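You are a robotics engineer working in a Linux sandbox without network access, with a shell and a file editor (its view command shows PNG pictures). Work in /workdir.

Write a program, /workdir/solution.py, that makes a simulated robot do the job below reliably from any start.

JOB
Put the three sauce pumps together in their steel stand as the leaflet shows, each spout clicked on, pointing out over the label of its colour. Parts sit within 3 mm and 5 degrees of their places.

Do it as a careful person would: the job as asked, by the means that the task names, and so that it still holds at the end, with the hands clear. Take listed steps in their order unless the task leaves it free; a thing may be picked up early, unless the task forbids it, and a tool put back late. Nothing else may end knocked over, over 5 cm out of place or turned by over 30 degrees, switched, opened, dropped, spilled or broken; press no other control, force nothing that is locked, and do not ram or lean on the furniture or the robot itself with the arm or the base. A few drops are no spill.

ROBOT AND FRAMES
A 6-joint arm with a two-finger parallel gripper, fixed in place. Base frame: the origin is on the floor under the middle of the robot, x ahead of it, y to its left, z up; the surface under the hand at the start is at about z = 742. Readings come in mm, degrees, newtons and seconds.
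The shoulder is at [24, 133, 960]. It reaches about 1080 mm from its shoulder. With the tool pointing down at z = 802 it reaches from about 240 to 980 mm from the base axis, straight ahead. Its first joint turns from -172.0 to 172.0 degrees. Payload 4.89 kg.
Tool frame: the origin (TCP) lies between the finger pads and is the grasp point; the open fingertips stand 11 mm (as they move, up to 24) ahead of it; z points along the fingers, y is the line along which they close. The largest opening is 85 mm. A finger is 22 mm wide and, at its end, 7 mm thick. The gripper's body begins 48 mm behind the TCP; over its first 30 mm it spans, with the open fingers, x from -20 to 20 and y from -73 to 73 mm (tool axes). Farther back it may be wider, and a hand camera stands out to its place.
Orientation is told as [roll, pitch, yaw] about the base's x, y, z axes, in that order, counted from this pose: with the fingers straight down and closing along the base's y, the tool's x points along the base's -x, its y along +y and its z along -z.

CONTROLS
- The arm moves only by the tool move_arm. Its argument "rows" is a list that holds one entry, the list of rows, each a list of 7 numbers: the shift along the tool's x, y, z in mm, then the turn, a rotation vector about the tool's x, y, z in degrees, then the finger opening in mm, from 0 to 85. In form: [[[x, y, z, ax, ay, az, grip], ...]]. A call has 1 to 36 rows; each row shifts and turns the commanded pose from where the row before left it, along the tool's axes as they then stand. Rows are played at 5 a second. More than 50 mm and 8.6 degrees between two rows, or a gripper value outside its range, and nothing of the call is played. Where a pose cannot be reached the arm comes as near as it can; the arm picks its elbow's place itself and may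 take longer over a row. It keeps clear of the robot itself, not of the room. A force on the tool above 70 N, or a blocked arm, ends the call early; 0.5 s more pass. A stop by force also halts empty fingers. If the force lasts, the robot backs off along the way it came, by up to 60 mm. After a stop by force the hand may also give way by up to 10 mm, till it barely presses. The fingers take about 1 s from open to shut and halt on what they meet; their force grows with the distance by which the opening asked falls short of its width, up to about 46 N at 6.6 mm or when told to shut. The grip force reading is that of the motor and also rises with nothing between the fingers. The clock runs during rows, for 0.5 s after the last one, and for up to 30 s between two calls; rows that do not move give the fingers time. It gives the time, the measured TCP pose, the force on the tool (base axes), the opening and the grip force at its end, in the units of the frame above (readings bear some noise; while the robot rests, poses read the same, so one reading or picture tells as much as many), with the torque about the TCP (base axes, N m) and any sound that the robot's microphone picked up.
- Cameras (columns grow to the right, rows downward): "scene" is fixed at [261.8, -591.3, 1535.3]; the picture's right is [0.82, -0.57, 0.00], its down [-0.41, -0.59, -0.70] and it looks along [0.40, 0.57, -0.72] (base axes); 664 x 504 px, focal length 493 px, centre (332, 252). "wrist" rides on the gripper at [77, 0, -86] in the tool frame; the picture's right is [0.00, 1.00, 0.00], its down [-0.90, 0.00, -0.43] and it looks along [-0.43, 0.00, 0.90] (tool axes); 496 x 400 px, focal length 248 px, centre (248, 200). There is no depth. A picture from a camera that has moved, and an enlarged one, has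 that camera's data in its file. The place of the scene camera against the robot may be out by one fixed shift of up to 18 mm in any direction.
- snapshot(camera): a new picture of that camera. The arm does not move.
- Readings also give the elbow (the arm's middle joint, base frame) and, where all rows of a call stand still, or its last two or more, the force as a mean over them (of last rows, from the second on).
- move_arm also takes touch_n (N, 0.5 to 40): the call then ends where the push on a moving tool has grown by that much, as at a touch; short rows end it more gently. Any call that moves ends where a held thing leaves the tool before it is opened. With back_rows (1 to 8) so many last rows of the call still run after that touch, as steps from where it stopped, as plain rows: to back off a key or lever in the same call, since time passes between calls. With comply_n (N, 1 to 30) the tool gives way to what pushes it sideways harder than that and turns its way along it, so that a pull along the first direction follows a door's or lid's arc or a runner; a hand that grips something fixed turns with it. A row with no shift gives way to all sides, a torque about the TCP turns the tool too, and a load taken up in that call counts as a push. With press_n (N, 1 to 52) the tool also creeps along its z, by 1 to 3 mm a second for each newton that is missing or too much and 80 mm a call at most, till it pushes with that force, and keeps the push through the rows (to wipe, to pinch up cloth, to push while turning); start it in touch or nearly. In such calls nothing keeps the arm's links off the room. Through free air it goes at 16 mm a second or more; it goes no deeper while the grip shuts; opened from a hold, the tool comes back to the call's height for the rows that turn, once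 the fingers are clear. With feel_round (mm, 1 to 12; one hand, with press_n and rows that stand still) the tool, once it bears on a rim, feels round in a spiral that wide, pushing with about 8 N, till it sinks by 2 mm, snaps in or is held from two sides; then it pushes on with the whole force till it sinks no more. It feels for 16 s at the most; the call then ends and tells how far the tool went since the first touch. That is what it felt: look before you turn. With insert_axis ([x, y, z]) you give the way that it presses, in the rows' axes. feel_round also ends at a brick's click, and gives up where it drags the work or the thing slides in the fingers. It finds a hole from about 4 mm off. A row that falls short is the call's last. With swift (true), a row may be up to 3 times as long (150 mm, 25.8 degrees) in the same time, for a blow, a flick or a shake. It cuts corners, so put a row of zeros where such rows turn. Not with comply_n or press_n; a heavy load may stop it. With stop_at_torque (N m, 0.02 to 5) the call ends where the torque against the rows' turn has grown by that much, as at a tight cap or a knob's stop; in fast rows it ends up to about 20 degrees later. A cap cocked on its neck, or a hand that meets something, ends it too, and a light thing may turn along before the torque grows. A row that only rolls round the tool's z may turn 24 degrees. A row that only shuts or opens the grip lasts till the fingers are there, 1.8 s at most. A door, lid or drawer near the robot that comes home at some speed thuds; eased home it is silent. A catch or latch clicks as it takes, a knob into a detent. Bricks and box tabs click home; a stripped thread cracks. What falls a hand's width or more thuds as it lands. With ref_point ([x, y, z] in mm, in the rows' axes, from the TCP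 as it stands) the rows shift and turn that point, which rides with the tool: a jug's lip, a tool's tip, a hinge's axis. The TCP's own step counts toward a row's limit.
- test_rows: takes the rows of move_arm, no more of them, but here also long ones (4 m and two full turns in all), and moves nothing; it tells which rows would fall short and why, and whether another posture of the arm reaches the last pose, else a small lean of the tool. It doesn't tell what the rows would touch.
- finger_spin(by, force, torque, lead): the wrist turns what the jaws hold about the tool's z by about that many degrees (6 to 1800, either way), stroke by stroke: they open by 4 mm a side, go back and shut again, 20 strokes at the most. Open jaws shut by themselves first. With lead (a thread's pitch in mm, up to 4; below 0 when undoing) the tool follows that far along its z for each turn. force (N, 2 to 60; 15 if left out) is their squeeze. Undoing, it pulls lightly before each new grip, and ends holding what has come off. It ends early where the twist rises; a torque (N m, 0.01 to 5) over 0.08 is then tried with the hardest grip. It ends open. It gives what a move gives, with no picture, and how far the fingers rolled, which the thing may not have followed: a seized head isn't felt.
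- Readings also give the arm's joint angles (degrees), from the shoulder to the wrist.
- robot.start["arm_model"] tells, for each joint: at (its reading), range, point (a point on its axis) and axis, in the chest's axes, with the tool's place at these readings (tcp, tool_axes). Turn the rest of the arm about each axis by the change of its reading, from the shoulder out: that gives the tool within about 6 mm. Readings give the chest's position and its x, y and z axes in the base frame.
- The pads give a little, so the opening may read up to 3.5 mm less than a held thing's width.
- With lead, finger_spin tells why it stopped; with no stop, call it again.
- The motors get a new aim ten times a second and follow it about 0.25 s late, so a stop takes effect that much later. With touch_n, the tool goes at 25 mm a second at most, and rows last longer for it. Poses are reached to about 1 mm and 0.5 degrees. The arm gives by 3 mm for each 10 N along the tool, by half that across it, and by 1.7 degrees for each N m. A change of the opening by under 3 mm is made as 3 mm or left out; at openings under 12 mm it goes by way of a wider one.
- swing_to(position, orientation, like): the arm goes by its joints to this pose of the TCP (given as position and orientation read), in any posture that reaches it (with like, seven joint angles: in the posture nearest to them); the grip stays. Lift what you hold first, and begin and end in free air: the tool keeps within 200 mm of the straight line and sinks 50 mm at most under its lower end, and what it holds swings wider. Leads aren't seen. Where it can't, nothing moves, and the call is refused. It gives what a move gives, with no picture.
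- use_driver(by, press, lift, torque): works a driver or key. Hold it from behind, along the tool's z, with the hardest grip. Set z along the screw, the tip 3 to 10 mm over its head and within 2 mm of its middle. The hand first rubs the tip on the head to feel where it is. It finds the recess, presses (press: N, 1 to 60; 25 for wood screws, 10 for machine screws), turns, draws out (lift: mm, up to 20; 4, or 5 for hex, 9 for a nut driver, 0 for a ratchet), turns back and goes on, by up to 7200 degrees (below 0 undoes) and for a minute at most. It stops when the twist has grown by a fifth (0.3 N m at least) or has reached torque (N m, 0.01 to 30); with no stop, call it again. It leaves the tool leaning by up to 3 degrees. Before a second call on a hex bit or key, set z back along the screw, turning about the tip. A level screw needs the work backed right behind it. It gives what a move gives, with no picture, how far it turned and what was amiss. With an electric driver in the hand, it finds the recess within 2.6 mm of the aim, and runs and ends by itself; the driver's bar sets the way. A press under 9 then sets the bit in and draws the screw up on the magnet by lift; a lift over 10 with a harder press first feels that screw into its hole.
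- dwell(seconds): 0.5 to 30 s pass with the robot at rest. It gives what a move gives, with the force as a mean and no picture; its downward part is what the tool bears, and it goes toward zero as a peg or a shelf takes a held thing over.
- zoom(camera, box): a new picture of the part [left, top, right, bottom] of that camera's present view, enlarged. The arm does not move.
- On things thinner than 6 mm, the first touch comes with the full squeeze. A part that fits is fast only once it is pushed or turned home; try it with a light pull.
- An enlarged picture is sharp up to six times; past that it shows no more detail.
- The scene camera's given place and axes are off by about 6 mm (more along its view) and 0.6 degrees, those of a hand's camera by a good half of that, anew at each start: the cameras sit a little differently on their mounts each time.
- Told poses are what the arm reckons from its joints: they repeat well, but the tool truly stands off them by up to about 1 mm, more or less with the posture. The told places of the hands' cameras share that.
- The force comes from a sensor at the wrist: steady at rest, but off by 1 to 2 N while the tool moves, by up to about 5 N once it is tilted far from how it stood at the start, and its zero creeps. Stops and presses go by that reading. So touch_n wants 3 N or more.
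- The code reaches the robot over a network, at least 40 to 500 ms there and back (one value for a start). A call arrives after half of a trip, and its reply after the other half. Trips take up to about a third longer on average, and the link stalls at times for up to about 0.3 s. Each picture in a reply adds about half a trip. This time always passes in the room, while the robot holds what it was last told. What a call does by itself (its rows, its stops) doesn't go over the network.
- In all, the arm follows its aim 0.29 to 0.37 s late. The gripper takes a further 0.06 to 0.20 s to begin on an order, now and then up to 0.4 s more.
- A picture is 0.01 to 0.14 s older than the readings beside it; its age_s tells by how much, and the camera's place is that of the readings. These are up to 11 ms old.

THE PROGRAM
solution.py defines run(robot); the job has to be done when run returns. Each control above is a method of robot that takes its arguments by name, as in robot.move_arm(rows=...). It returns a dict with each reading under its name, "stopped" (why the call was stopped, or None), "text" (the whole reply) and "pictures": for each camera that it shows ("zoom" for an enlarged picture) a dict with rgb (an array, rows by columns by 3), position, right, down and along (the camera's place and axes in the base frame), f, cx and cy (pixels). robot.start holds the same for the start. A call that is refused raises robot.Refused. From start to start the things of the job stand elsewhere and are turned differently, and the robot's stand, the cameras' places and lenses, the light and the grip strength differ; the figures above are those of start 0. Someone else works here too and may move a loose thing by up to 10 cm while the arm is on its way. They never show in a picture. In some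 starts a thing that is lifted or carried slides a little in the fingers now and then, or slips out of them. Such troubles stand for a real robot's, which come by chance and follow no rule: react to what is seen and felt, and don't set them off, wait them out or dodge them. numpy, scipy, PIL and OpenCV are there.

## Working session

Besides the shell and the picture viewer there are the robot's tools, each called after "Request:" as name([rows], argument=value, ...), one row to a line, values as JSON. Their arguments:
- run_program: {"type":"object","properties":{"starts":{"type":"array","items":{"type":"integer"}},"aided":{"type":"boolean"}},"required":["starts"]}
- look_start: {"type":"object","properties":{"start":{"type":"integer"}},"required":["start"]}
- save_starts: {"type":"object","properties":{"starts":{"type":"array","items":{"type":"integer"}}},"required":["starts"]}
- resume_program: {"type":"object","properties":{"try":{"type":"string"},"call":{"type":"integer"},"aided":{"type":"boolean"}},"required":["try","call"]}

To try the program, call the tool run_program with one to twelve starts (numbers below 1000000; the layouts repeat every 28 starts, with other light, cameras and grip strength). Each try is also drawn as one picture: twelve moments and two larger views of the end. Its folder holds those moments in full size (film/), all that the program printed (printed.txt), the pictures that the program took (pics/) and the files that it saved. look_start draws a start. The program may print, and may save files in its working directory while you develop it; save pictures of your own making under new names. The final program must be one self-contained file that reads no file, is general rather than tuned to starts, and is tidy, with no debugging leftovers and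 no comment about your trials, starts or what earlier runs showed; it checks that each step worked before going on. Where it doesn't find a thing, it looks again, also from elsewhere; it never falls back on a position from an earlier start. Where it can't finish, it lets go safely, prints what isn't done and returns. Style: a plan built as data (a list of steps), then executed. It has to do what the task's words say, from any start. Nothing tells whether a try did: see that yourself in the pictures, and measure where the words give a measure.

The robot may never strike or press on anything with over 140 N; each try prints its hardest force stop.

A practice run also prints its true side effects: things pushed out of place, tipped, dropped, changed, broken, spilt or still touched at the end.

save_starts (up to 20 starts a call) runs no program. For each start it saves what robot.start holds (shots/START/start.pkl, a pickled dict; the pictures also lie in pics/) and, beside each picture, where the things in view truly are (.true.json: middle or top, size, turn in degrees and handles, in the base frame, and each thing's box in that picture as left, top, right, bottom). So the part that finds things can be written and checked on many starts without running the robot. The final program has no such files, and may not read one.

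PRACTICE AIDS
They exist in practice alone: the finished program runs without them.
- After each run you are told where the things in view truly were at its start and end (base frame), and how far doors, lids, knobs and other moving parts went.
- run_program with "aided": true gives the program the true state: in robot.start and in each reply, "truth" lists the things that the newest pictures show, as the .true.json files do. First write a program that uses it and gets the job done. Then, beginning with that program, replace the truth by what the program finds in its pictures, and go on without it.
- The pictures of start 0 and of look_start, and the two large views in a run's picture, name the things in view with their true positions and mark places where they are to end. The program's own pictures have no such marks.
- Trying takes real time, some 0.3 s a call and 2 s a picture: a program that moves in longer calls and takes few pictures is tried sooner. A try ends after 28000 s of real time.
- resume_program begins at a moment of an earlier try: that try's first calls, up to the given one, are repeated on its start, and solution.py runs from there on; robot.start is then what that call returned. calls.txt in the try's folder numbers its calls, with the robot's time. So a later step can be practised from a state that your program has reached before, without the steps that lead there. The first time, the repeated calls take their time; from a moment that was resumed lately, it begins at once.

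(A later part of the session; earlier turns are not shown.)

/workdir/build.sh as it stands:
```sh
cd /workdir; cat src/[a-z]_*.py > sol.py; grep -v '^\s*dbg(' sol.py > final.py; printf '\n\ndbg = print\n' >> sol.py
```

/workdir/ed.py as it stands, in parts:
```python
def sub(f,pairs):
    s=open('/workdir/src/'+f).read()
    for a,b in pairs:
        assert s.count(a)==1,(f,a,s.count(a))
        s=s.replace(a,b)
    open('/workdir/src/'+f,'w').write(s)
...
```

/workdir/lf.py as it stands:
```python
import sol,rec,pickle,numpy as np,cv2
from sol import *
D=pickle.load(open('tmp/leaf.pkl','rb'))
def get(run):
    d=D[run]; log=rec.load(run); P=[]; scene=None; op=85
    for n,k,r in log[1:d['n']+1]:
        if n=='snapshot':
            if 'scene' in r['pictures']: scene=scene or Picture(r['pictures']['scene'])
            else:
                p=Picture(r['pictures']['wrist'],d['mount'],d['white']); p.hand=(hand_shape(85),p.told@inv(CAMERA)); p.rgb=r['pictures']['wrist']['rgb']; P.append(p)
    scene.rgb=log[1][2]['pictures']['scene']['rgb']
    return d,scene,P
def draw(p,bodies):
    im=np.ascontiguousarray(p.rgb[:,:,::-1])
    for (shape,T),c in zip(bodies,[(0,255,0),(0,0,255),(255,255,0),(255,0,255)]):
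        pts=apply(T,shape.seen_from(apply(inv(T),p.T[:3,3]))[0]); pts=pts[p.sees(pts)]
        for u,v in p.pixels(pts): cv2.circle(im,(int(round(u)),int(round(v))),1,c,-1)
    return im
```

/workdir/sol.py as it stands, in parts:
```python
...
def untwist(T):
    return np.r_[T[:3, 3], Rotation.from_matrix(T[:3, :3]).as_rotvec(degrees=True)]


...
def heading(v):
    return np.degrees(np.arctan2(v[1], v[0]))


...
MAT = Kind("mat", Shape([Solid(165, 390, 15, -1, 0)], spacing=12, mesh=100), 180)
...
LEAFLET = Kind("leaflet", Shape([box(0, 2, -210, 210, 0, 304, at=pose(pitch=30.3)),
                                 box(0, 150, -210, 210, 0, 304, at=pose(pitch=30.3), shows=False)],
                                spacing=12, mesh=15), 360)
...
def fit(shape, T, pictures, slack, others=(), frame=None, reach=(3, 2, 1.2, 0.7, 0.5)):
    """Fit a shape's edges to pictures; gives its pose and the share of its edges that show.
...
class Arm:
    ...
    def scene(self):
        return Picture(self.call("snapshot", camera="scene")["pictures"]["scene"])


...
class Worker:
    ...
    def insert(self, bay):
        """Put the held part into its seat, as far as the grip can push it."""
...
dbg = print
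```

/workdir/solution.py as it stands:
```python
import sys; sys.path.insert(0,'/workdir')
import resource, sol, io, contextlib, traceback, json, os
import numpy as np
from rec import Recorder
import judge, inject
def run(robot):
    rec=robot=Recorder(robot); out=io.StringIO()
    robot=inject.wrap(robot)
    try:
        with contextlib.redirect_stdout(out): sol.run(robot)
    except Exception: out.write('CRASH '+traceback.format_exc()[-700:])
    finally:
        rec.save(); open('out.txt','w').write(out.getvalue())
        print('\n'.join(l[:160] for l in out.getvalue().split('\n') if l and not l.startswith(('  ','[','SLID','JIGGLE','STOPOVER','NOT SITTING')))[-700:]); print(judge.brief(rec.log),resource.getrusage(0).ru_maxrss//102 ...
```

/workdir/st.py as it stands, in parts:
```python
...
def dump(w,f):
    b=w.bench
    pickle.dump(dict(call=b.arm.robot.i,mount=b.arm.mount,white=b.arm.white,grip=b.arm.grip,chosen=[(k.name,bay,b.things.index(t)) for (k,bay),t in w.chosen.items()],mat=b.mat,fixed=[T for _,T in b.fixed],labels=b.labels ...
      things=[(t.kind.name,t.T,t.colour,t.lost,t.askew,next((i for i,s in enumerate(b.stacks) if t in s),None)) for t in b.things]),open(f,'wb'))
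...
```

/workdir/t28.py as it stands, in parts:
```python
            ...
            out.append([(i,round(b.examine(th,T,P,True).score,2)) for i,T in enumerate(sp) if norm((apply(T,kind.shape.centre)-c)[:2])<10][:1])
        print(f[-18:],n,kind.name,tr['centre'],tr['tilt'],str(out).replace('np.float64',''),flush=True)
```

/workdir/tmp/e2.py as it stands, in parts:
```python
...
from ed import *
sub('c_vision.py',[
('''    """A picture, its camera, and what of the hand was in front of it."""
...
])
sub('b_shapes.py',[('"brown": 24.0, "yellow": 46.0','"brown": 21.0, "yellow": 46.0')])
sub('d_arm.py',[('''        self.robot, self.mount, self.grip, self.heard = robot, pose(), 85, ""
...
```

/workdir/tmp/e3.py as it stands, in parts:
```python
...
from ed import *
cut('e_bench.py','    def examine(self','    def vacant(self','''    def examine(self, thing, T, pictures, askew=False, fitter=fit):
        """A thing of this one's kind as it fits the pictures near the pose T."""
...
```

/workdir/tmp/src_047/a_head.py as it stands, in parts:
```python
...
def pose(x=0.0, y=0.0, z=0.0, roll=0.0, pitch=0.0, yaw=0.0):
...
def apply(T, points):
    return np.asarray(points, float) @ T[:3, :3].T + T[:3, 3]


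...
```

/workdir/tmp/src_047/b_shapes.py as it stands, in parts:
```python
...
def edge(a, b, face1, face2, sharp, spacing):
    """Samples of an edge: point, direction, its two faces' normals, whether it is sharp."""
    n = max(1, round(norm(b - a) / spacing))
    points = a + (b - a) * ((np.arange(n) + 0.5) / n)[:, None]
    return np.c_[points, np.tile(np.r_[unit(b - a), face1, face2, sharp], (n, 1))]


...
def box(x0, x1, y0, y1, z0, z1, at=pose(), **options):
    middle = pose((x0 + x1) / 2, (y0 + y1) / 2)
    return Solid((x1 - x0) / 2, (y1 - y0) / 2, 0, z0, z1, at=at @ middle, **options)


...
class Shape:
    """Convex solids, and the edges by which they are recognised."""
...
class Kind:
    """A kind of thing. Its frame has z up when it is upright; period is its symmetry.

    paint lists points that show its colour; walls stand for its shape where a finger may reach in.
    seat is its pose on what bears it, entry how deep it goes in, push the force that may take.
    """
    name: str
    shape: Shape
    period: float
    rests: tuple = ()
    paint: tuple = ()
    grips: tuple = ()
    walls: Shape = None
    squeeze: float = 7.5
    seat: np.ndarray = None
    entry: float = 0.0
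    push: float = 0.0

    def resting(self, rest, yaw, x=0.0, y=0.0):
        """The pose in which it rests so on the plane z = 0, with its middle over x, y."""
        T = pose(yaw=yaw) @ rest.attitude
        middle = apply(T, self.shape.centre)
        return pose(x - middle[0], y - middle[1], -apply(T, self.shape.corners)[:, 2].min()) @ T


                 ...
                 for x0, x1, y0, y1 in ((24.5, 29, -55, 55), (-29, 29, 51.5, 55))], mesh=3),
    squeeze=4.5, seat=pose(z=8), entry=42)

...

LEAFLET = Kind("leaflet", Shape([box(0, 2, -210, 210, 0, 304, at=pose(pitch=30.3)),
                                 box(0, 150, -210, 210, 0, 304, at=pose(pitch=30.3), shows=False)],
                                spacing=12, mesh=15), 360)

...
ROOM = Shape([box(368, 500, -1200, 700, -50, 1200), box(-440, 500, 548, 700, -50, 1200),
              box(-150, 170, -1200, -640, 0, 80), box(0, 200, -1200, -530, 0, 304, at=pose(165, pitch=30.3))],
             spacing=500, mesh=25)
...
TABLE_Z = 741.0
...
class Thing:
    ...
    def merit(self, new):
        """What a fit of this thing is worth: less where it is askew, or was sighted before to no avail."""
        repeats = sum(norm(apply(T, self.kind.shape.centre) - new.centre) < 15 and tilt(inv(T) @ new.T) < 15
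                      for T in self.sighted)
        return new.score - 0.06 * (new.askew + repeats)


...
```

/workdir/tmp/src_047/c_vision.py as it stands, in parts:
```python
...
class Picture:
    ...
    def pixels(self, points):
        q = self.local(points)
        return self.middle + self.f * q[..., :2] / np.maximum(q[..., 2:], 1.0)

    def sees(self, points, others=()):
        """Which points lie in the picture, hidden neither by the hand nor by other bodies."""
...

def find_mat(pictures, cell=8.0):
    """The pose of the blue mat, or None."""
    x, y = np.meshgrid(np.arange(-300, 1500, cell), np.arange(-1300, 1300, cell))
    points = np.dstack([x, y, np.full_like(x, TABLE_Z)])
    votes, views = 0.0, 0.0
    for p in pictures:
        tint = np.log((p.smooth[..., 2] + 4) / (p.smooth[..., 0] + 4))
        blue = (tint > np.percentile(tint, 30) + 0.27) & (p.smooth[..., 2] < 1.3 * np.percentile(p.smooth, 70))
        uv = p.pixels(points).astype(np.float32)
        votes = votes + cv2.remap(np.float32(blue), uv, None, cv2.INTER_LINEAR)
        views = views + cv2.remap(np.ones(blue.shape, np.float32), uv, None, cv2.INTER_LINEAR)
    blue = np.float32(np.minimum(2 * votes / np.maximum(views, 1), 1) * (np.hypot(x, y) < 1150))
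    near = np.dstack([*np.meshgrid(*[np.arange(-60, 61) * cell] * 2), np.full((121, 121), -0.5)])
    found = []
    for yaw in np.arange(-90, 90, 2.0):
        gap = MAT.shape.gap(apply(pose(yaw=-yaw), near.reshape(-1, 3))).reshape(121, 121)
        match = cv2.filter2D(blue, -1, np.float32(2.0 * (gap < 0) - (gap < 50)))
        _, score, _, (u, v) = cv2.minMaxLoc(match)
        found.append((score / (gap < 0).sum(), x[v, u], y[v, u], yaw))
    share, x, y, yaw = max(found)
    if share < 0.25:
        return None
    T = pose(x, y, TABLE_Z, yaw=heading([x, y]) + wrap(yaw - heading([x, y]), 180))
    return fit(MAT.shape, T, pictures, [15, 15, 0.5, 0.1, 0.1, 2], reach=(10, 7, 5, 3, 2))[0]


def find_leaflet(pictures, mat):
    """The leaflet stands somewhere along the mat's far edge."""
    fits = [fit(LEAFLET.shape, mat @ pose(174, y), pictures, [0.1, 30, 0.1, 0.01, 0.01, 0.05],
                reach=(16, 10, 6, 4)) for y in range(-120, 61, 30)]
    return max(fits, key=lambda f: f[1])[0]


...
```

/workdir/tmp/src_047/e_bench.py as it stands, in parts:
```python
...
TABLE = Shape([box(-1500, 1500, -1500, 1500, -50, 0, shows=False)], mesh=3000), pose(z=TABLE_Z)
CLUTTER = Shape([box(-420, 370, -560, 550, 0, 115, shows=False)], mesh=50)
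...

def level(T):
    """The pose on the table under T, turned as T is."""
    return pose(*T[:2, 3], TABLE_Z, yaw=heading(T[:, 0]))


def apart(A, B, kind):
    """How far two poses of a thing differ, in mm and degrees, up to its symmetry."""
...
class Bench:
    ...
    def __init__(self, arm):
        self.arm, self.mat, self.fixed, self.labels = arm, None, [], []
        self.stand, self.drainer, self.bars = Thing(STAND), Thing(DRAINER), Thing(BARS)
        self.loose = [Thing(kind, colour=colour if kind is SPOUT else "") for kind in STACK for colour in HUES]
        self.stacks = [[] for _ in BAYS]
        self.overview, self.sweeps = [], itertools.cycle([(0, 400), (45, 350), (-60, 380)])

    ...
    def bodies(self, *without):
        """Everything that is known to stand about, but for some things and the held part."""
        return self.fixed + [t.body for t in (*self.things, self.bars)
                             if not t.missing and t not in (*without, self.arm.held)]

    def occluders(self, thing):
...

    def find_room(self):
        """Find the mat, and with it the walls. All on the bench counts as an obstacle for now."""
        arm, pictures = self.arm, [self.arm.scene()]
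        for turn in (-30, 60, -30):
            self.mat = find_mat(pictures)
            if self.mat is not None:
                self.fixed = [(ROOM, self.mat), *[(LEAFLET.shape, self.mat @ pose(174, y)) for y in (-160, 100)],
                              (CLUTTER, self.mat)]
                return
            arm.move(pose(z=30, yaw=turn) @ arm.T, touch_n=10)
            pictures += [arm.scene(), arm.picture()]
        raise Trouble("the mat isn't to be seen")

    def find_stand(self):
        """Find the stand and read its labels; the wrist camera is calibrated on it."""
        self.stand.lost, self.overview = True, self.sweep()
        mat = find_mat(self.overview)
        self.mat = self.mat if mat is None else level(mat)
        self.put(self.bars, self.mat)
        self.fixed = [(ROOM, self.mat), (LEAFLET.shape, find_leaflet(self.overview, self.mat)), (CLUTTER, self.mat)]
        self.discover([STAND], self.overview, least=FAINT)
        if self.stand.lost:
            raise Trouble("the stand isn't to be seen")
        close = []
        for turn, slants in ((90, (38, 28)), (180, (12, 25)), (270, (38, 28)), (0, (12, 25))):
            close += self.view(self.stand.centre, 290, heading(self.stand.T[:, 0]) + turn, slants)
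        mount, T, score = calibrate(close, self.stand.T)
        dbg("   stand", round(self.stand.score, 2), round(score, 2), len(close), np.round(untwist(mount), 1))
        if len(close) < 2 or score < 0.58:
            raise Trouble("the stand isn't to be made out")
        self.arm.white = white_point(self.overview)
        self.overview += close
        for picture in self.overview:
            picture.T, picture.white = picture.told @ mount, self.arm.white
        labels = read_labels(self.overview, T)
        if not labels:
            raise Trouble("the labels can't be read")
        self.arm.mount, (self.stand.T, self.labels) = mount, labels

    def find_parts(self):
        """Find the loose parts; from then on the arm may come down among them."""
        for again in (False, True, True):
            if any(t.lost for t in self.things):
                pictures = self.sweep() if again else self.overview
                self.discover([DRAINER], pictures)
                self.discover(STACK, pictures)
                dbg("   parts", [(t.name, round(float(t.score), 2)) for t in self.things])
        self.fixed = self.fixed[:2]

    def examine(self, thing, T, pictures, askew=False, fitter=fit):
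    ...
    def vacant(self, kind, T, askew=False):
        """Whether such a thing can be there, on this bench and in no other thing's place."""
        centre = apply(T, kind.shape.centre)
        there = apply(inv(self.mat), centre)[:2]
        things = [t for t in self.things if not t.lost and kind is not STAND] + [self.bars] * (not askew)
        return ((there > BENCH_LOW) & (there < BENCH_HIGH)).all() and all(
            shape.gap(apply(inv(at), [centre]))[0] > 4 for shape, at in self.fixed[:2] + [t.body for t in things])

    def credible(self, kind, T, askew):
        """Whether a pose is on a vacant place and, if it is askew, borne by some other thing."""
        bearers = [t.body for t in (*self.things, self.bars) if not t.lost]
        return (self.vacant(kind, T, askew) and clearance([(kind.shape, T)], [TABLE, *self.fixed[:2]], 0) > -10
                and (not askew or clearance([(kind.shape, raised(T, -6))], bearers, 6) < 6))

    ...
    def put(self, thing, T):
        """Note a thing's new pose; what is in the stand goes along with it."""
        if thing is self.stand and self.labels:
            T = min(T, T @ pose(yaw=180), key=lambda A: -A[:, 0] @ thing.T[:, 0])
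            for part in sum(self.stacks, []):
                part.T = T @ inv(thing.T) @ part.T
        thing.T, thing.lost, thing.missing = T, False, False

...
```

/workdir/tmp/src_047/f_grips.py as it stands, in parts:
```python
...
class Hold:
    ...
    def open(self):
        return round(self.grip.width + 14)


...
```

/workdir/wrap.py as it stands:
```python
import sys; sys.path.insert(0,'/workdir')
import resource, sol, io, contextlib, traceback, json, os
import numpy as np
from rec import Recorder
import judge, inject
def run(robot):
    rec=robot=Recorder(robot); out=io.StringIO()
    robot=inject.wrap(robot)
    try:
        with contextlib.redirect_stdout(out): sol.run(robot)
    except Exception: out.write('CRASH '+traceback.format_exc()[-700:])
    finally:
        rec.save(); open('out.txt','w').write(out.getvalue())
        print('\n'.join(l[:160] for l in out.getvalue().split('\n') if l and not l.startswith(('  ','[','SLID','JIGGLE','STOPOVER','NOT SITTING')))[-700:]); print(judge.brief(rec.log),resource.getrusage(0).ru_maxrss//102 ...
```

```bash
cd /workdir; sh build.sh; time python t38.py; cat t36.py; cat rec.py | head -60
```

```text
_start104 mat [-4.5  0.7  0.1] 0.55 old -34 tex -32 0.29 0.16 scene -50 0.8 0.53 wrist [177.  -31.5  -1.1] 0.48
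_start105 mat [1.1 0.9 0. ] 0.74 old -53 tex -50 0.33 0.14 scene 5 0.6 0.24 wrist [175.4 -51.1   0.2] 0.43
_start106 mat [-2.2 -1.2 -0.1] 0.56 old -27 tex -26 0.33 0.1 scene -5 0.75 0.52 wrist [179.  -28.5   0.7] 0.55
_start107 mat [-0.7  1.7  0.2] 0.66 old -86 tex -74 0.33 0.17 scene -59 0.79 0.56 wrist [182.7 -75.5   0.9] 0.52
_start116 mat [-0.9 -0.5 -0.1] 0.58 old -66 tex -68 0.29 0.21 scene -67 0.78 0.54 wrist [182.8 -67.   -0.4] 0.32
_start117 mat [-1.8  0.9  0.1] 0.6 old -52 tex -56 0.29 0.16 scene -64 0.86 0.57 wrist [174.9 -52.7   0. ] 0.37
_start118 mat [1.  0.3 0.1] 0.59 old -62 tex -134 0.22 0.22 scene -76 0.75 0.55 wrist [ 1.746e+02 -1.334e+02 -1.000e-01] 0.38
_start119 mat [-2.3 -4.7 -0.3] 0.63 old -54 tex -62 0.3 0.19 scene -56 0.81 0.55 wrist [176.  -60.9  -0. ] 0.48
_start120 mat [ 2.2  3.  -0.1] 0.7 old -28 tex -32 0.3 0.15 scene -35 0.7 0.4 wrist [177.  -33.3   0.9] 0.39
_start121 mat [-2.9 -2.2 -0.2] 0.45 old 5 tex -26 0.35 0.19 scene -13 0.87 0.52 wrist [174.9 -26.7   0.7] 0.45
_start122 mat [-0.1 -3.9 -0.3] 0.67 old -26 tex -38 0.31 0.16 scene -54 0.53 0.44 wrist [174.4 -38.2   0.5] 0.37
_start123 mat [-1.3  1.4  0.2] 0.69 old -62 tex -56 0.27 0.19 scene -49 0.85 0.56 wrist [175.3 -60.8   0.7] 0.5
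_start124 mat [ 0.1  0.8 -0.1] 0.52 old -37 tex -50 0.37 0.19 scene -46 0.79 0.56 wrist [170.1 -45.3  -0.9] 0.46
_start125 mat [-2.1  0.3  0.2] 0.62 old 60 tex -44 0.37 0.21 scene -24 0.88 0.61 wrist [179.4 -43.   -1. ] 0.56
_start126 mat [ 0.9 -1.1 -0.1] 0.62 old -57 tex -56 0.23 0.12 scene -61 0.9 0.6 wrist [179.1 -58.8  -0.3] 0.51
_start127 mat [-0.9 -2.3 -0.1] 0.58 old -82 tex -68 0.27 0.19 scene -66 0.82 0.52 wrist [176.4 -70.6  -0.7] 0.34
_start128 mat [-2.3 -1.4 -0. ] 0.53 old -53 tex -50 0.28 0.12 scene -49 0.84 0.52 wrist [173.3 -50.7   0.2] 0.54
_start129 mat [-2.5  0.4 -0.2] 0.42 old 58 tex -50 0.34 0.15 scene -59 0.67 0.38 wrist [178.7 -50.2   0.7] 0.42
_start130 mat [-0.6  3.9  0.3] 0.61 old -65 tex -62 0.34 0.14 scene -48 0.85 0.51 wrist [175.3 -61.4   0.2] 0.45
_start131 mat [-0.8 -3.2 -0.3] 0.78 old 4 tex -2 0.24 0.11 scene 3 0.82 0.53 wrist [178.7   2.8  -1.3] 0.47
_start132 mat [ 1.1 -2.1 -0.2] 0.62 old -50 tex -44 0.34 0.15 scene -35 0.79 0.56 wrist [177.9 -41.1  -0.8] 0.42
_start133 mat [ 5.6 -4.5 -0.1] 0.65 old 64 tex -50 0.34 0.18 scene -49 0.88 0.56 wrist [ 1.76e+02 -5.09e+01  1.00e-01] 0.42
_start134 mat [-1.7  1.2  0. ] 0.56 old -28 tex -26 0.35 0.15 scene -20 0.48 0.36 wrist [179.3 -28.8   0.4] 0.43
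_start135 mat [1.4 3.1 0.1] 0.7 old -74 tex -74 0.32 0.16 scene -59 0.46 0.38 wrist [182.6 -75.8   0.9] 0.52
_start136 mat [-2.2  0.4 -0.1] 0.54 old 56 tex -44 0.38 0.2 scene -45 0.77 0.51 wrist [174.7 -47.1   0.7] 0.27
_start137 mat [ 2.  -1.5  0.1] 0.56 old -35 tex -32 0.36 0.19 scene -33 0.62 0.5 wrist [169.4 -31.8   1.3] 0.43
import sys,sol,rec,pickle,glob,io,contextlib,numpy as np
from sol import *
out={}
for run in sorted(glob.glob('runs/044_*')+glob.glob('runs/048_*')+glob.glob('runs/038_*')):
    r=rec.Replay(run); w=Worker(r); b=w.bench
    with contextlib.redirect_stdout(io.StringIO()): b.find_room(); m0=b.mat; b.find_stand()
    out[run]=dict(n=r.i,m0=m0,mat=b.mat,L=b.fixed[1][1],mount=w.arm.mount,white=w.arm.white)
    print(run[5:],np.round(untwist(inv(m0)@b.mat)[[0,1,5]],1),np.round((inv(b.mat)@b.fixed[1][1])[1,3]),np.round(untwist(w.arm.mount)[:3]),flush=True)
    pickle.dump(out,open('tmp/leaf.pkl','wb'))
import pickle, cv2, glob, numpy as np
def strip(r):
    if not isinstance(r,dict): return r
    r=dict(r)
    if 'pictures' in r: r['pictures']={k:{a:b for a,b in v.items() if a!='rgb'} for k,v in r['pictures'].items()}
    return r
class Recorder:
    def __init__(s,robot):
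        s.robot=robot; s.start=robot.start; s.Refused=robot.Refused; s.log=[('start',{},strip(robot.start))]; s.truth=robot.start.get('truth')
    def __getattr__(s,name):
        def call(**kw):
            r=getattr(s.robot,name)(**kw); s.log.append((name,kw,strip(r)))
            if isinstance(r,dict) and r.get('truth'): s.truth=r['truth']
            return r
        return call
    def save(s): pickle.dump(s.log,open('log.pkl','wb'))
def load(folder):
    log=pickle.load(open(folder+'/log.pkl','rb'))
    files={k:sorted(glob.glob(f'{folder}/pics/*_{k}.png'),key=lambda f:int(f.split('/')[-1].split('_')[0])) for k in ('wrist','scene','zoom')}
    for i,(n,kw,r) in enumerate(log):
        for k,v in r.get('pictures',{}).items():
            if files[k]: v['file']=files[k].pop(0); v['rgb']=cv2.imread(v['file'])[:,:,::-1]
    return log
class End(BaseException): pass
class Replay:
    class Refused(Exception): pass
    def __init__(s,folder,upto=10**9):
        s.log=load(folder); s.start=s.log[0][2]; s.i=0; s.upto=upto
    def __getattr__(s,name):
        def call(**kw):
            s.i+=1
            if s.i>=min(len(s.log),s.upto) or s.log[s.i][0]!=name: raise End(s.i,name)
            return s.log[s.i][2]
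        return call
real	0m36.742s
user	0m34.493s
sys	0m0.800s
```

```bash
cd /workdir; cat > t39.py <<'E'
from lf import *
truth=dict(zip(D,[-31.5,-51,-28.5,-75.5,-67,-52.7,-62,-61,-33,-27,-38,-61,-45,-43,-59,-70.6,-51,-50,-61,3,-41,-51,-29,-76,-47,-32]))
for run in D:
    d,s,P=get(run)
    mat=fit(MAT.shape,d['mat'],P,[15,15,0.5,0.1,0.1,2],reach=(10,7,5,3,2))[0]
    F=[fit(LEAFLET.shape,mat@pose(177,y),[s],[12,30,12,.01,.01,.5],reach=(20,14,10,6,4)) for y in range(-180,121,30)]
    T,ss=max(F,key=lambda f:f[1]); ysn=(inv(mat)@T)[1,3]
    out=[]
    for reach in ((8,5,3),(10,6,4,3,2)):
      G=[fit(LEAFLET.shape,mat@pose(177,ysn+y),P,[5,15,0.1,.01,.01,.5],reach=reach) for y in range(-60,61,15)]
      W,ws=max(G,key=lambda f:f[1]); y=(inv(mat)@W)[1,3]
      s2=max([f[1] for f in G if abs((inv(mat)@f[0])[1,3]-y)>10])
      out+=[round(y-truth[run]),round(ws,2),round(s2,2),'|']
    print(run[8:],'scene',round(ysn-truth[run]),*out)
E
time python t39.py
```

```text
_start104 scene -19 0 0.48 0.43 | 0 0.51 0.47 |
_start105 scene 64 109 0.44 0.4 | 110 0.45 0.44 |
_start106 scene 23 -1 0.48 0.38 | 0 0.54 0.38 |
_start107 scene 17 0 0.48 0.41 | 0 0.58 0.48 |
_start116 scene 0 0 0.42 0.35 | 0 0.4 0.35 |
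_start117 scene -11 2 0.32 0.31 | 1 0.39 0.33 |
_start118 scene -14 0 0.58 0.48 | 0 0.57 0.5 |
_start119 scene 5 -10 0.51 0.43 | -10 0.52 0.51 |
_start120 scene -2 -1 0.38 0.32 | 0 0.39 0.34 |
_start121 scene 14 0 0.43 0.32 | 0 0.45 0.36 |
_start122 scene -17 -2 0.4 0.31 | -2 0.4 0.33 |
_start123 scene 12 -1 0.44 0.36 | 0 0.48 0.37 |
_start124 scene -1 0 0.33 0.26 | 0 0.38 0.36 |
_start125 scene 19 -10 0.56 0.49 | -8 0.6 0.49 |
_start126 scene -2 0 0.52 0.45 | 0 0.53 0.46 |
_start127 scene -6 -18 0.41 0.31 | -18 0.41 0.31 |
_start128 scene 2 0 0.53 0.45 | 0 0.55 0.49 |
_start129 scene -9 1 0.47 0.41 | 1 0.48 0.32 |
_start130 scene 13 -1 0.43 0.35 | 0 0.46 0.36 |
_start131 scene 0 0 0.51 0.4 | 0 0.54 0.43 |
_start132 scene 6 -4 0.41 0.36 | -4 0.47 0.36 |
_start133 scene 2 1 0.43 0.43 | 0 0.44 0.43 |
_start134 scene 1 0 0.46 0.39 | 0 0.49 0.39 |
_start135 scene 17 -11 0.38 0.37 | 0 0.55 0.49 |
_start136 scene 2 -11 0.31 0.29 | -10 0.3 0.24 |
_start137 scene -1 0 0.4 0.39 | -1 0.4 0.36 |
real	0m48.500s
user	0m46.427s
sys	0m0.641s
```

```bash
cd /workdir; cat > t39.py <<'E'
from lf import *
truth=dict(zip(D,[-31.5,-51,-28.5,-75.5,-67,-52.7,-62,-61,-33,-27,-38,-61,-45,-43,-59,-70.6,-51,-50,-61,3,-41,-51,-29,-76,-47,-32]))
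def printed(P,T):
    y,v=np.meshgrid(np.arange(-270,271,4.0),np.arange(15,290,4.0))
    pts=apply(T@pose(pitch=30.3),np.c_[0*y.ravel(),y.ravel(),v.ravel()])
    inside=abs(y.ravel())<208
    a=[];b=[]
    for p in P:
        s=p.sees(pts); u,w=np.round(p.pixels(pts[s])).astype(int).T
        e=norm(np.hstack([g[w,u] for g in p.slopes]),axis=1)>6*p.noise
        a+=list(e[inside[s]]); b+=list(e[~inside[s]])
    return np.mean(a)-np.mean(b)
R={}
for run in D:
    d,s,P=get(run)
    mat=fit(MAT.shape,d['mat'],P,[15,15,0.5,0.1,0.1,2],reach=(10,7,5,3,2))[0]
    G=[fit(LEAFLET.shape,mat@pose(177,y),P,[5,15,0.1,.01,.01,.5],reach=(10,6,4,3,2)) for y in range(-165,106,15)]
    rows=np.array([[(inv(mat)@T)[1,3]-truth[run],sc,printed(P,T),fit(LEAFLET.shape,T,[s],[12,12,12,.01,.01,.5],reach=(14,10,6,4))[1]] for T,sc in G])
    R[run]=rows
    out=[]
    for w in ([1,1,0],[1,2,0],[1,0,1],[1,1,1],[1,2,.5]):
        t=rows[:,1:]@w; k=t.argmax(); out+=[round(rows[k,0]),round(t[k]-t[abs(rows[:,0])>35].max(),2),'|']
    print(run[8:],*out)
pickle.dump(R,open('tmp/leaf2.pkl','wb'))
E
time python t39.py
```

```text
_start104 0 0.2 | -8 0.3 | -8 0.35 | -8 0.46 | -8 0.43 |
_start105 4 0.2 | 4 0.32 | 38 0.0 | 4 0.11 | 4 0.28 |
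_start106 0 0.27 | 0 0.33 | 11 0.02 | 11 0.11 | 11 0.22 |
_start107 0 0.23 | 0 0.26 | 12 0.21 | 12 0.27 | 0 0.25 |
_start116 -1 0.2 | -1 0.29 | -1 0.31 | -1 0.42 | -1 0.4 |
_start117 4 0.18 | 4 0.23 | -2 0.32 | -2 0.38 | -2 0.28 |
_start118 0 0.05 | 0 0.06 | -11 0.27 | -11 0.28 | 0 0.15 |
_start119 0 0.19 | 0 0.24 | 0 0.36 | 0 0.46 | 0 0.39 |
_start120 0 0.28 | 0 0.44 | 0 0.37 | 0 0.55 | 0 0.59 |
_start121 0 0.27 | 0 0.36 | 0 0.43 | 0 0.53 | 0 0.49 |
_start122 -3 0.22 | -3 0.33 | -3 0.19 | -3 0.37 | -3 0.41 |
_start123 0 0.29 | 0 0.4 | 0 0.47 | 0 0.61 | 0 0.57 |
_start124 13 0.17 | 13 0.27 | -9 0.24 | -9 0.45 | -9 0.46 |
_start125 0 0.21 | 0 0.34 | 11 0.19 | 11 0.32 | 11 0.39 |
_start126 0 0.15 | 12 0.28 | 0 0.42 | 0 0.53 | 0 0.42 |
_start127 -5 0.12 | 10 0.17 | -5 0.33 | -5 0.42 | -5 0.3 |
_start128 5 0.17 | 5 0.25 | -8 0.37 | -8 0.5 | 5 0.38 |
_start129 1 0.22 | 1 0.25 | 1 0.17 | 1 0.47 | 1 0.41 |
_start130 0 0.27 | 0 0.37 | 0 0.46 | 0 0.57 | 0 0.52 |
_start131 0 0.23 | 0 0.29 | 0 0.43 | 0 0.53 | 0 0.44 |
_start132 0 0.25 | 0 0.35 | 0 0.16 | 0 0.26 | 0 0.36 |
_start133 -4 0.25 | -4 0.36 | 3 0.39 | 3 0.56 | -4 0.58 |
_start134 -1 0.26 | -1 0.45 | -1 0.3 | -1 0.49 | -1 0.55 |
_start135 0 0.16 | 0 0.19 | 0 0.38 | 0 0.42 | 0 0.32 |
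_start136 0 0.24 | 0 0.41 | -10 0.31 | 0 0.48 | 0 0.53 |
_start137 1 0.37 | 1 0.51 | -11 0.43 | -11 0.6 | 1 0.61 |
real	0m57.349s
user	0m57.049s
sys	0m0.444s
```

```bash
cd /workdir; cat > tmp/e1.py <<'E'
import sys; sys.path.insert(0,'/workdir')
from ed import *
sub('c_vision.py',[('''    return fit(MAT.shape, T, pictures, [15, 15, 0.5, 0.1, 0.1, 2], reach=(10, 7, 5, 3, 2))[0]


def find_leaflet(pictures, mat):
    """The leaflet stands somewhere along the mat's far edge."""
    fits = [fit(LEAFLET.shape, mat @ pose(174, y), pictures, [0.1, 30, 0.1, 0.01, 0.01, 0.05],
                reach=(16, 10, 6, 4)) for y in range(-120, 61, 30)]
    return max(fits, key=lambda f: f[1])[0]
''','''    return fit_mat(pictures, T)


def fit_mat(pictures, T):
    return level(fit(MAT.shape, T, pictures, [15, 15, 0.5, 0.1, 0.1, 2], reach=(10, 7, 5, 3, 2))[0])


def find_leaflet(scene, pictures, mat):
    """The leaflet stands somewhere along the mat's far edge: where its outline and its print show best."""
    sheet = np.array(list(itertools.product([0], range(-270, 271, 4), range(15, 290, 4))))
    inside = abs(sheet[:, 1]) < 208

    def merit(T, score):
        points, marks, shown = apply(T @ LEAFLET_LEAN, sheet), np.zeros(len(sheet)), np.zeros(len(sheet))
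        for p in pictures:
            seen = p.sees(points)
            u, v = np.round(p.pixels(points[seen])).astype(int).T
            marks[seen] += norm(np.hstack([slope[v, u] for slope in p.slopes]), axis=1) > 6 * p.noise
            shown += seen
        on, beside = (marks[part].sum() / (shown[part].sum() + 1) for part in (inside, ~inside))
        from_afar = fit(LEAFLET.shape, T, [scene], [12, 12, 12, 0.01, 0.01, 0.5], reach=(14, 10, 6, 4))[1]
        return score + 2 * (on - beside) + 0.5 * from_afar

    fits = [fit(LEAFLET.shape, mat @ pose(177, y), pictures, [5, 15, 0.1, 0.01, 0.01, 0.5], reach=(10, 6, 4, 3, 2))
            for y in range(-165, 106, 15)]
    return max(fits, key=lambda f: merit(*f))[0]
'''),
('''def find_mat(pictures''','''def level(T):
    """The pose on the table under T, turned as T is."""
    return pose(*T[:2, 3], TABLE_Z, yaw=heading(T[:, 0]))


def find_mat(pictures''')])
sub('b_shapes.py',[('''LEAFLET = Kind("leaflet", Shape([box(0, 2, -210, 210, 0, 304, at=pose(pitch=30.3)),
                                 box(0, 150, -210, 210, 0, 304, at=pose(pitch=30.3), shows=False)],
''','''LEAFLET_LEAN = pose(pitch=30.3)
LEAFLET = Kind("leaflet", Shape([box(0, 2, -210, 210, 0, 304, at=LEAFLET_LEAN),
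                                 box(0, 150, -210, 210, 0, 304, at=LEAFLET_LEAN, shows=False)],
'''),
('at=pose(165, pitch=30.3))]','at=pose(165) @ LEAFLET_LEAN)]'),
('''    paint lists points that show its colour; walls stand for its shape where a finger may reach in.
''','''    paint lists points that show its colour; chance is the score that stray straight edges may add to a fit.
    walls stand for its shape where a finger may reach in.
'''),
('''    paint: tuple = ()
''','''    paint: tuple = ()
    chance: float = 0.0
'''),
('''    squeeze=4.5, seat''','''    chance=0.22, squeeze=4.5, seat'''),
('''        return new.score - 0.06 * (new.askew + repeats)''','''        return new.score - self.kind.chance - 0.06 * (new.askew + repeats)''')])
sub('e_bench.py',[('''def level(T):
    """The pose on the table under T, turned as T is."""
    return pose(*T[:2, 3], TABLE_Z, yaw=heading(T[:, 0]))


''',''),
('''        self.arm, self.mat, self.fixed, self.labels = arm, None, [], []
''','''        self.arm, self.scene, self.mat = arm, None, None
        self.fixed, self.unknown, self.labels = [], [], []
'''),
('''        return self.fixed + [t.body for t in (*self.things, self.bars)
                             if not t.missing and t not in (*without, self.arm.held)]
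''','''        return self.fixed + self.unknown + [t.body for t in (*self.things, self.bars)
                                            if not t.missing and t not in (*without, self.arm.held)]
'''),
('''    def find_room(self):
        """Find the mat, and with it the walls. All on the bench counts as an obstacle for now."""
        arm, pictures = self.arm, [self.arm.scene()]
        for turn in (-30, 60, -30):
            self.mat = find_mat(pictures)
            if self.mat is not None:
                self.fixed = [(ROOM, self.mat), *[(LEAFLET.shape, self.mat @ pose(174, y)) for y in (-160, 100)],
                              (CLUTTER, self.mat)]
                return
''','''    def furnish(self, mat):
        """Lay out the room round the mat. Wherever a thing may stand, there is an obstacle for now."""
        self.mat, self.fixed = mat, [(ROOM, mat)]
        self.unknown = [(CLUTTER, mat), *[(LEAFLET.shape, mat @ pose(174, y)) for y in (-160, 100)]]
        self.put(self.bars, mat)

    def find_room(self):
        """Find the mat, and with it the walls."""
        arm, self.scene = self.arm, self.arm.scene()
        pictures = [self.scene]
        for turn in (-30, 60, -30):
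            mat = find_mat(pictures)
            if mat is not None:
                return self.furnish(mat)
'''),
('''        self.mat = self.mat if mat is None else level(mat)
        self.put(self.bars, self.mat)
        self.fixed = [(ROOM, self.mat), (LEAFLET.shape, find_leaflet(self.overview, self.mat)), (CLUTTER, self.mat)]
''','''        self.furnish(self.mat if mat is None else mat)
'''),
('''        """Find the loose parts; from then on the arm may come down among them."""
''','''        """Find the leaflet and the loose parts; from then on the arm may come down among them."""
        self.furnish(fit_mat(self.overview, self.mat))
        self.fixed.append((LEAFLET.shape, find_leaflet(self.scene, self.overview, self.mat)))
        self.unknown = [(CLUTTER, self.mat)]
        dbg("   leaflet", np.round(untwist(inv(self.mat) @ self.fixed[1][1]), 1))
'''),
('''        self.fixed = self.fixed[:2]
''','''        self.unknown = []
'''),
('self.fixed[:2] + [t.body','self.fixed + [t.body'),
('[TABLE, *self.fixed[:2]]','[TABLE, *self.fixed]'),
])
E
python tmp/e1.py; sh build.sh; grep -n "fixed" sol.py; awk 'length>120' final.py; python t33.py runs/048_start133; grep -h "parts" runs/048_*/out.txt | cut -c1-330 | head -14
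```

```text
989:        self.fixed, self.unknown, self.labels = [], [], []
1001:        return self.fixed + self.unknown + [t.body for t in (*self.things, self.bars)
1058:        self.mat, self.fixed = mat, [(ROOM, mat)]
1101:        self.fixed.append((LEAFLET.shape, find_leaflet(self.scene, self.overview, self.mat)))
1103:        dbg("   leaflet", np.round(untwist(inv(self.mat) @ self.fixed[1][1]), 1))
1127:            shape.gap(apply(inv(at), [centre]))[0] > 4 for shape, at in self.fixed + [t.body for t in things])
1132:        return (self.vacant(kind, T, askew) and clearance([(kind.shape, T)], [TABLE, *self.fixed], 0) > -10
END (88, 'snapshot')
Trouble (fit the pot of pump 2): the pot isn't to be made out in the fingers.
   parts [('stand', 0.64), ('drainer', 0.64), ('pot', 0.53), ('pot', 0.51), ('pot', 0.47), ('lid', 0.59), ('lid', 0.56), ('lid', 0.52), ('barrel', 0.66), ('barrel', 0.57), ('barrel', 0.5), ('plunger', 0.47), ('plunger', 0.43), ('plunger', 0.41), ('red spout', 0.63), ('brown spout', 0.0), ('yellow spout', 0.6)]
   parts [('stand', 0.64), ('drainer', 0.64), ('pot', 0.53), ('pot', 0.51), ('pot', 0.47), ('lid', 0.59), ('lid', 0.56), ('lid', 0.52), ('barrel', 0.66), ('barrel', 0.57), ('barrel', 0.5), ('plunger', 0.47), ('plunger', 0.43), ('plunger', 0.41), ('red spout', 0.63), ('brown spout', 0.0), ('yellow spout', 0.6)]
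   parts [('stand', 0.64), ('drainer', 0.64), ('pot', 0.53), ('pot', 0.51), ('pot', 0.47), ('lid', 0.59), ('lid', 0.56), ('lid', 0.52), ('barrel', 0.66), ('barrel', 0.57), ('barrel', 0.5), ('plunger', 0.47), ('plunger', 0.43), ('plunger', 0.41), ('red spout', 0.63), ('brown spout', 0.63), ('yellow spout', 0.6)]
   parts [('stand', 0.37), ('drainer', 0.64), ('pot', 0.61), ('pot', 0.51), ('pot', 0.51), ('lid', 0.65), ('lid', 0.6), ('lid', 0.44), ('barrel', 0.77), ('barrel', 0.62), ('barrel', 0.48), ('plunger', 0.42), ('plunger', 0.41), ('plunger', 0.4), ('red spout', 0.66), ('brown spout', 0.58), ('yellow spout', 0.57)]
   parts [('stand', 0.67), ('drainer', 0.62), ('pot', 0.64), ('pot', 0.63), ('pot', 0.54), ('lid', 0.69), ('lid', 0.66), ('lid', 0.59), ('barrel', 0.73), ('barrel', 0.61), ('barrel', 0.49), ('plunger', 0.46), ('plunger', 0.43), ('plunger', 0.41), ('red spout', 0.52), ('brown spout', 0.5), ('yellow spout', 0.68)]
   parts [('stand', 0.34), ('drainer', 0.51), ('pot', 0.54), ('pot', 0.5), ('pot', 0.48), ('lid', 0.54), ('lid', 0.54), ('lid', 0.52), ('barrel', 0.64), ('barrel', 0.46), ('barrel', 0.42), ('plunger', 0.46), ('plunger', 0.39), ('plunger', 0.38), ('red spout', 0.58), ('brown spout', 0.49), ('yellow spout', 0.48)]
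   parts [('stand', 0.57), ('drainer', 0.66), ('pot', 0.71), ('pot', 0.7), ('pot', 0.6), ('lid', 0.72), ('lid', 0.63), ('lid', 0.63), ('barrel', 0.64), ('barrel', 0.58), ('barrel', 0.55), ('plunger', 0.44), ('plunger', 0.44), ('plunger', 0.41), ('red spout', 0.59), ('brown spout', 0.6), ('yellow spout', 0.66)]
   parts [('stand', 0.61), ('drainer', 0.8), ('pot', 0.74), ('pot', 0.66), ('pot', 0.58), ('lid', 0.72), ('lid', 0.72), ('lid', 0.67), ('barrel', 0.85), ('barrel', 0.73), ('barrel', 0.63), ('plunger', 0.51), ('plunger', 0.42), ('plunger', 0.37), ('red spout', 0.75), ('brown spout', 0.73), ('yellow spout', 0.69)]
   parts [('stand', 0.44), ('drainer', 0.62), ('pot', 0.67), ('pot', 0.6), ('pot', 0.51), ('lid', 0.73), ('lid', 0.64), ('lid', 0.51), ('barrel', 0.69), ('barrel', 0.62), ('barrel', 0.54), ('plunger', 0.42), ('plunger', 0.38), ('plunger', 0.0), ('red spout', 0.64), ('brown spout', 0.66), ('yellow spout', 0.63)]
   parts [('stand', 0.44), ('drainer', 0.62), ('pot', 0.67), ('pot', 0.6), ('pot', 0.51), ('lid', 0.73), ('lid', 0.64), ('lid', 0.51), ('barrel', 0.69), ('barrel', 0.62), ('barrel', 0.54), ('plunger', 0.42), ('plunger', 0.38), ('plunger', 0.44), ('red spout', 0.64), ('brown spout', 0.66), ('yellow spout', 0.63)]
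   parts [('stand', 0.41), ('drainer', 0.67), ('pot', 0.59), ('pot', 0.58), ('pot', 0.0), ('lid', 0.7), ('lid', 0.66), ('lid', 0.56), ('barrel', 0.61), ('barrel', 0.58), ('barrel', 0.56), ('plunger', 0.43), ('plunger', 0.41), ('plunger', 0.34), ('red spout', 0.61), ('brown spout', 0.58), ('yellow spout', 0.64)]
   parts [('stand', 0.41), ('drainer', 0.67), ('pot', 0.59), ('pot', 0.58), ('pot', 0.0), ('lid', 0.7), ('lid', 0.66), ('lid', 0.56), ('barrel', 0.61), ('barrel', 0.58), ('barrel', 0.56), ('plunger', 0.43), ('plunger', 0.41), ('plunger', 0.34), ('red spout', 0.61), ('brown spout', 0.58), ('yellow spout', 0.64)]
   parts [('stand', 0.41), ('drainer', 0.67), ('pot', 0.59), ('pot', 0.58), ('pot', 0.0), ('lid', 0.7), ('lid', 0.66), ('lid', 0.56), ('barrel', 0.61), ('barrel', 0.58), ('barrel', 0.56), ('plunger', 0.43), ('plunger', 0.41), ('plunger', 0.34), ('red spout', 0.61), ('brown spout', 0.58), ('yellow spout', 0.64)]
   parts [('stand', 0.52), ('drainer', 0.71), ('pot', 0.68), ('pot', 0.63), ('pot', 0.52), ('lid', 0.75), ('lid', 0.73), ('lid', 0.65), ('barrel', 0.7), ('barrel', 0.64), ('barrel', 0.6), ('plunger', 0.51), ('plunger', 0.45), ('plunger', 0.45), ('red spout', 0.66), ('brown spout', 0.67), ('yellow spout', 0.72)]
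```

```bash
cd /workdir; grep -h "SEARCH pot" runs/0[3-4]*/out.txt | sed 's/array//g; s/np.float64//g; s/np.True_/T/; s/np.False_/F/' | cut -c1-120 | tail -70; ls runs | tail -20
```

```text
SEARCH pot [858. 191. 786.] 0.77 [858. 190. 786.] 0 0.84 False -56
SEARCH pot [972. 282. 766.] 0.65 [971. 282. 768.] 88 0.64 False 91
SEARCH pot [983. 260. 768.] 0.62 [984. 260. 768.] 88 0.65 False 120
SEARCH pot [599. 198. 817.] 0.45 [601. 250. 768.] 88 0.34 False 180
SEARCH pot [680. 419. 889.] 0.26 [706. 443. 794.] 91 0.34 False -90
SEARCH pot [660. 410. 840.] 0.24 [622. 370. 786.] 180 0.29 False 89
SEARCH pot [643. 200. 797.] 0.33 [608. 153. 779.] 89 0.33 True 94
SEARCH pot [660. 410. 840.] 0.25 [622. 370. 786.] 180 0.3 False 86
SEARCH pot [540.  -2. 810.] 0.62 [539.  -4. 797.] 92 0.38 True 2
SEARCH pot [810.  18. 786.] 0.49 [811.  19. 786.] 1 0.71 False -27
SEARCH pot [ 514. -182.  768.] 0.68 (([ 515., -182.,  768.]), 89, 0.73, False)
SEARCH pot [ 493. -204.  768.] 0.72 (([ 493., -204.,  768.]), 88, 0.67, False)
SEARCH pot [ 475. -196.  768.] 0.62 (([ 476., -196.,  768.]), 88, 0.61, False)
SEARCH pot [618. 226. 792.] 0.72 (([618., 226., 792.]), 15, 0.74, True)
SEARCH pot [748. 402. 786.] 0.65 (([748., 403., 786.]), 1, 0.83, False)
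SEARCH pot [675. 116. 768.] 0.85 (([675., 116., 768.]), 87, 0.77, False)
SEARCH pot [757. 181. 768.] 0.8 (([757., 181., 768.]), 88, 0.72, False)
SEARCH pot [758. 182. 768.] 0.77 (([758., 182., 768.]), 88, 0.75, False)
SEARCH pot [778. 124. 768.] 0.85 (([779., 125., 768.]), 88, 0.71, False)
SEARCH pot [759. 170. 768.] 0.79 (([759., 170., 769.]), 88, 0.74, False)
SEARCH pot [742. 396. 786.] 0.62 (([742., 397., 786.]), 0, 0.8, False)
SEARCH pot [502.  58. 797.] 0.49 (([494.,  29., 794.]), 75, 0.42, True)
SEARCH pot [ 706. -525.  786.] 0.43 (([ 682., -488.,  771.]), 75, 0.51, True)
SEARCH pot [ 748. -464.  768.] 0.41 (([ 709., -446.,  794.]), 89, 0.44, False)
SEARCH pot [ 722. -463.  775.] 0.45 (([ 682., -446.,  794.]), 90, 0.51, False)
SEARCH pot [ 732. -442.  785.] 0.45 (([ 724., -445.,  768.]), 90, 0.41, False)
SEARCH pot [ 885. -226.  785.] 0.44 (([ 932., -198.,  794.]), 89, 0.42, False)
SEARCH pot [ 708. -343.  795.] 0.43 (([ 700., -340.,  865.]), 88, 0.46, True)
SEARCH pot [847.   6. 788.] 0.73 (([847.,   5., 783.]), 75, 0.46, True)
SEARCH pot [836. -74. 807.] 0.49 (([ 829., -106.,  789.]), 79, 0.52, True)
SEARCH pot [ 970. -196.  786.] 0.4 (([ 928., -181.,  794.]), 89, 0.37, False)
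SEARCH pot [ 733. -316.  792.] 0.52 (([ 732., -273.,  787.]), 93, 0.43, True)
SEARCH pot [ 686. -131.  814.] 0.47 (([ 664., -124.,  798.]), 93, 0.48, True)
SEARCH pot [ 967. -196.  794.] 0.35 (([ 966., -196.,  794.]), 89, 0.42, False)
SEARCH pot [554.  21. 768.] 0.56 (([591.,  31., 778.]), 105, 0.45, True)
SEARCH pot [555. -42. 768.] 0.35 (([527., -71., 786.]), 179, 0.31, False)
SEARCH pot [ 664. -131.  791.] 0.47 (([657., -99., 797.]), 97, 0.46, True)
SEARCH pot [ 509. -239.  768.] 0.56 (([ 486., -197.,  788.]), 113, 0.3, True)
SEARCH pot [554.  27. 768.] 0.49 (([525.,  -7., 796.]), 92, 0.38, True)
SEARCH pot [ 654. -100.  801.] 0.49 (([ 655., -110.,  802.]), 95, 0.55, True)
SEARCH pot [514.  91. 776.] 0.64 (([499.,  55., 778.]), 75, 0.45, True)
SEARCH pot [ 510. -237.  768.] 0.54 (([ 486., -227.,  788.]), 113, 0.29, True)
SEARCH pot [760.  28. 794.] 0.45 (([773.,  22., 808.]), 100, 0.44, True)
SEARCH pot [619.  44. 864.] 0.37 (([643.,   6., 875.]), 85, 0.43, True)
SEARCH pot [591. -76. 785.] 0.36 (([546., -75., 768.]), 89, 0.4, False)
SEARCH pot [479. -19. 793.] 0.35 (([489., -29., 799.]), 72, 0.42, True)
SEARCH pot [ 751. -124.  795.] 0.42 (([778., -94., 766.]), 95, 0.51, True)
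SEARCH pot [ 715. -248.  790.] 0.37 (([ 758., -258.,  789.]), 88, 0.41, True)
SEARCH pot [ 649. -136.  796.] 0.36 (([ 642., -113.,  824.]), 93, 0.5, True)
SEARCH pot [ 643. -241.  780.] 0.6 (([ 657., -232.,  764.]), 93, 0.47, True)
SEARCH pot [ 776. -127.  768.] 0.4 (([ 775., -118.,  761.]), 89, 0.49, True)
SEARCH pot [776. -67. 768.] 0.38 (([ 777., -109.,  773.]), 95, 0.49, True)
SEARCH pot [ 639. -211.  786.] 0.52 (([ 609., -174.,  808.]), 82, 0.44, True)
SEARCH pot [777. -37. 768.] 0.45 (([778., -14., 766.]), 95, 0.55, True)
SEARCH pot [671.  -0. 797.] 0.47 (([644., -10., 797.]), 88, 0.62, True)
SEARCH pot [ 508. -188.  768.] 0.65 (([ 486., -197.,  785.]), 114, 0.28, True)
SEARCH pot [554. -24. 768.] 0.4 (([554., -58., 794.]), 57, 0.39, True)
SEARCH pot [643. -10. 800.] 0.5 (([653.,   2., 802.]), 97, 0.63, True)
SEARCH pot [ 509. -183.  768.] 0.68 (([ 500., -152.,  809.]), 82, 0.45, True)
SEARCH pot [653. -10. 803.] 0.68 (([654., -14., 801.]), 96, 0.66, True)
044_start121
044_start122
044_start123
044_start124
044_start125
045_start116
046_start116
047_start116
048_start126
048_start127
048_start128
048_start129
048_start130
048_start131
048_start132
048_start133
048_start134
048_start135
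048_start136
048_start137
```

```bash
cd /workdir; cp wrap.py solution.py; cat inject.py | head -30; cat judge.py
```

```text
def wrap(robot): return robot
import sys,pickle,numpy as np
Z={'pot':28,'lid':80,'barrel':53,'plunger':100.7,'spout':156}
def judge(log):
    stand=None; last={}
    for n,k,r in log:
        T=r.get('truth') or []
        for t in T:
            if 'stand' in t['name']: stand=t
        if not stand: continue
        a=np.radians(stand['yaw']); R=np.array([[np.cos(a),np.sin(a)],[-np.sin(a),np.cos(a)]])
        for t in T:
            kind=t['name'].split()[-1]
            if kind not in Z: continue
            d=np.array(t['centre'])-stand['centre']; x,y=R@d[:2]
            bay=int(round(x/86.1))
            if abs(bay)>1 or abs(y)>60 or abs(d[2]-Z[kind])>8: continue
            y0={'pot':0,'lid':0,'barrel':-22.2,'plunger':-22.2,'spout':-44.8}[kind]
            last[kind,bay]=(x-86.1*bay,y-y0,d[2]-Z[kind],(t['yaw']-stand['yaw']+90)%180-90 if kind in('pot','lid','spout') else 0,t['tilt'])
    return last
def brief(log):
    last=judge(log); o=[]
    for k in Z:
        v=np.array([last[k,b] for b in(-1,0,1) if (k,b) in last])
        if len(v): o.append(f"{k[:3]} "+'/'.join('%.1f'%np.hypot(*r[:2]) for r in v)+f" z{abs(v[:,2]).max():.0f} a{abs(v[:,3:]).max():.0f}")
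    return '; '.join(o)
if __name__=='__main__':
    for f in sys.argv[1:]:
        log=pickle.load(open(f+'/log.pkl','rb')); print(f[5:],'t%.0f'%log[-1][2].get('time_s',0),brief(log))
```

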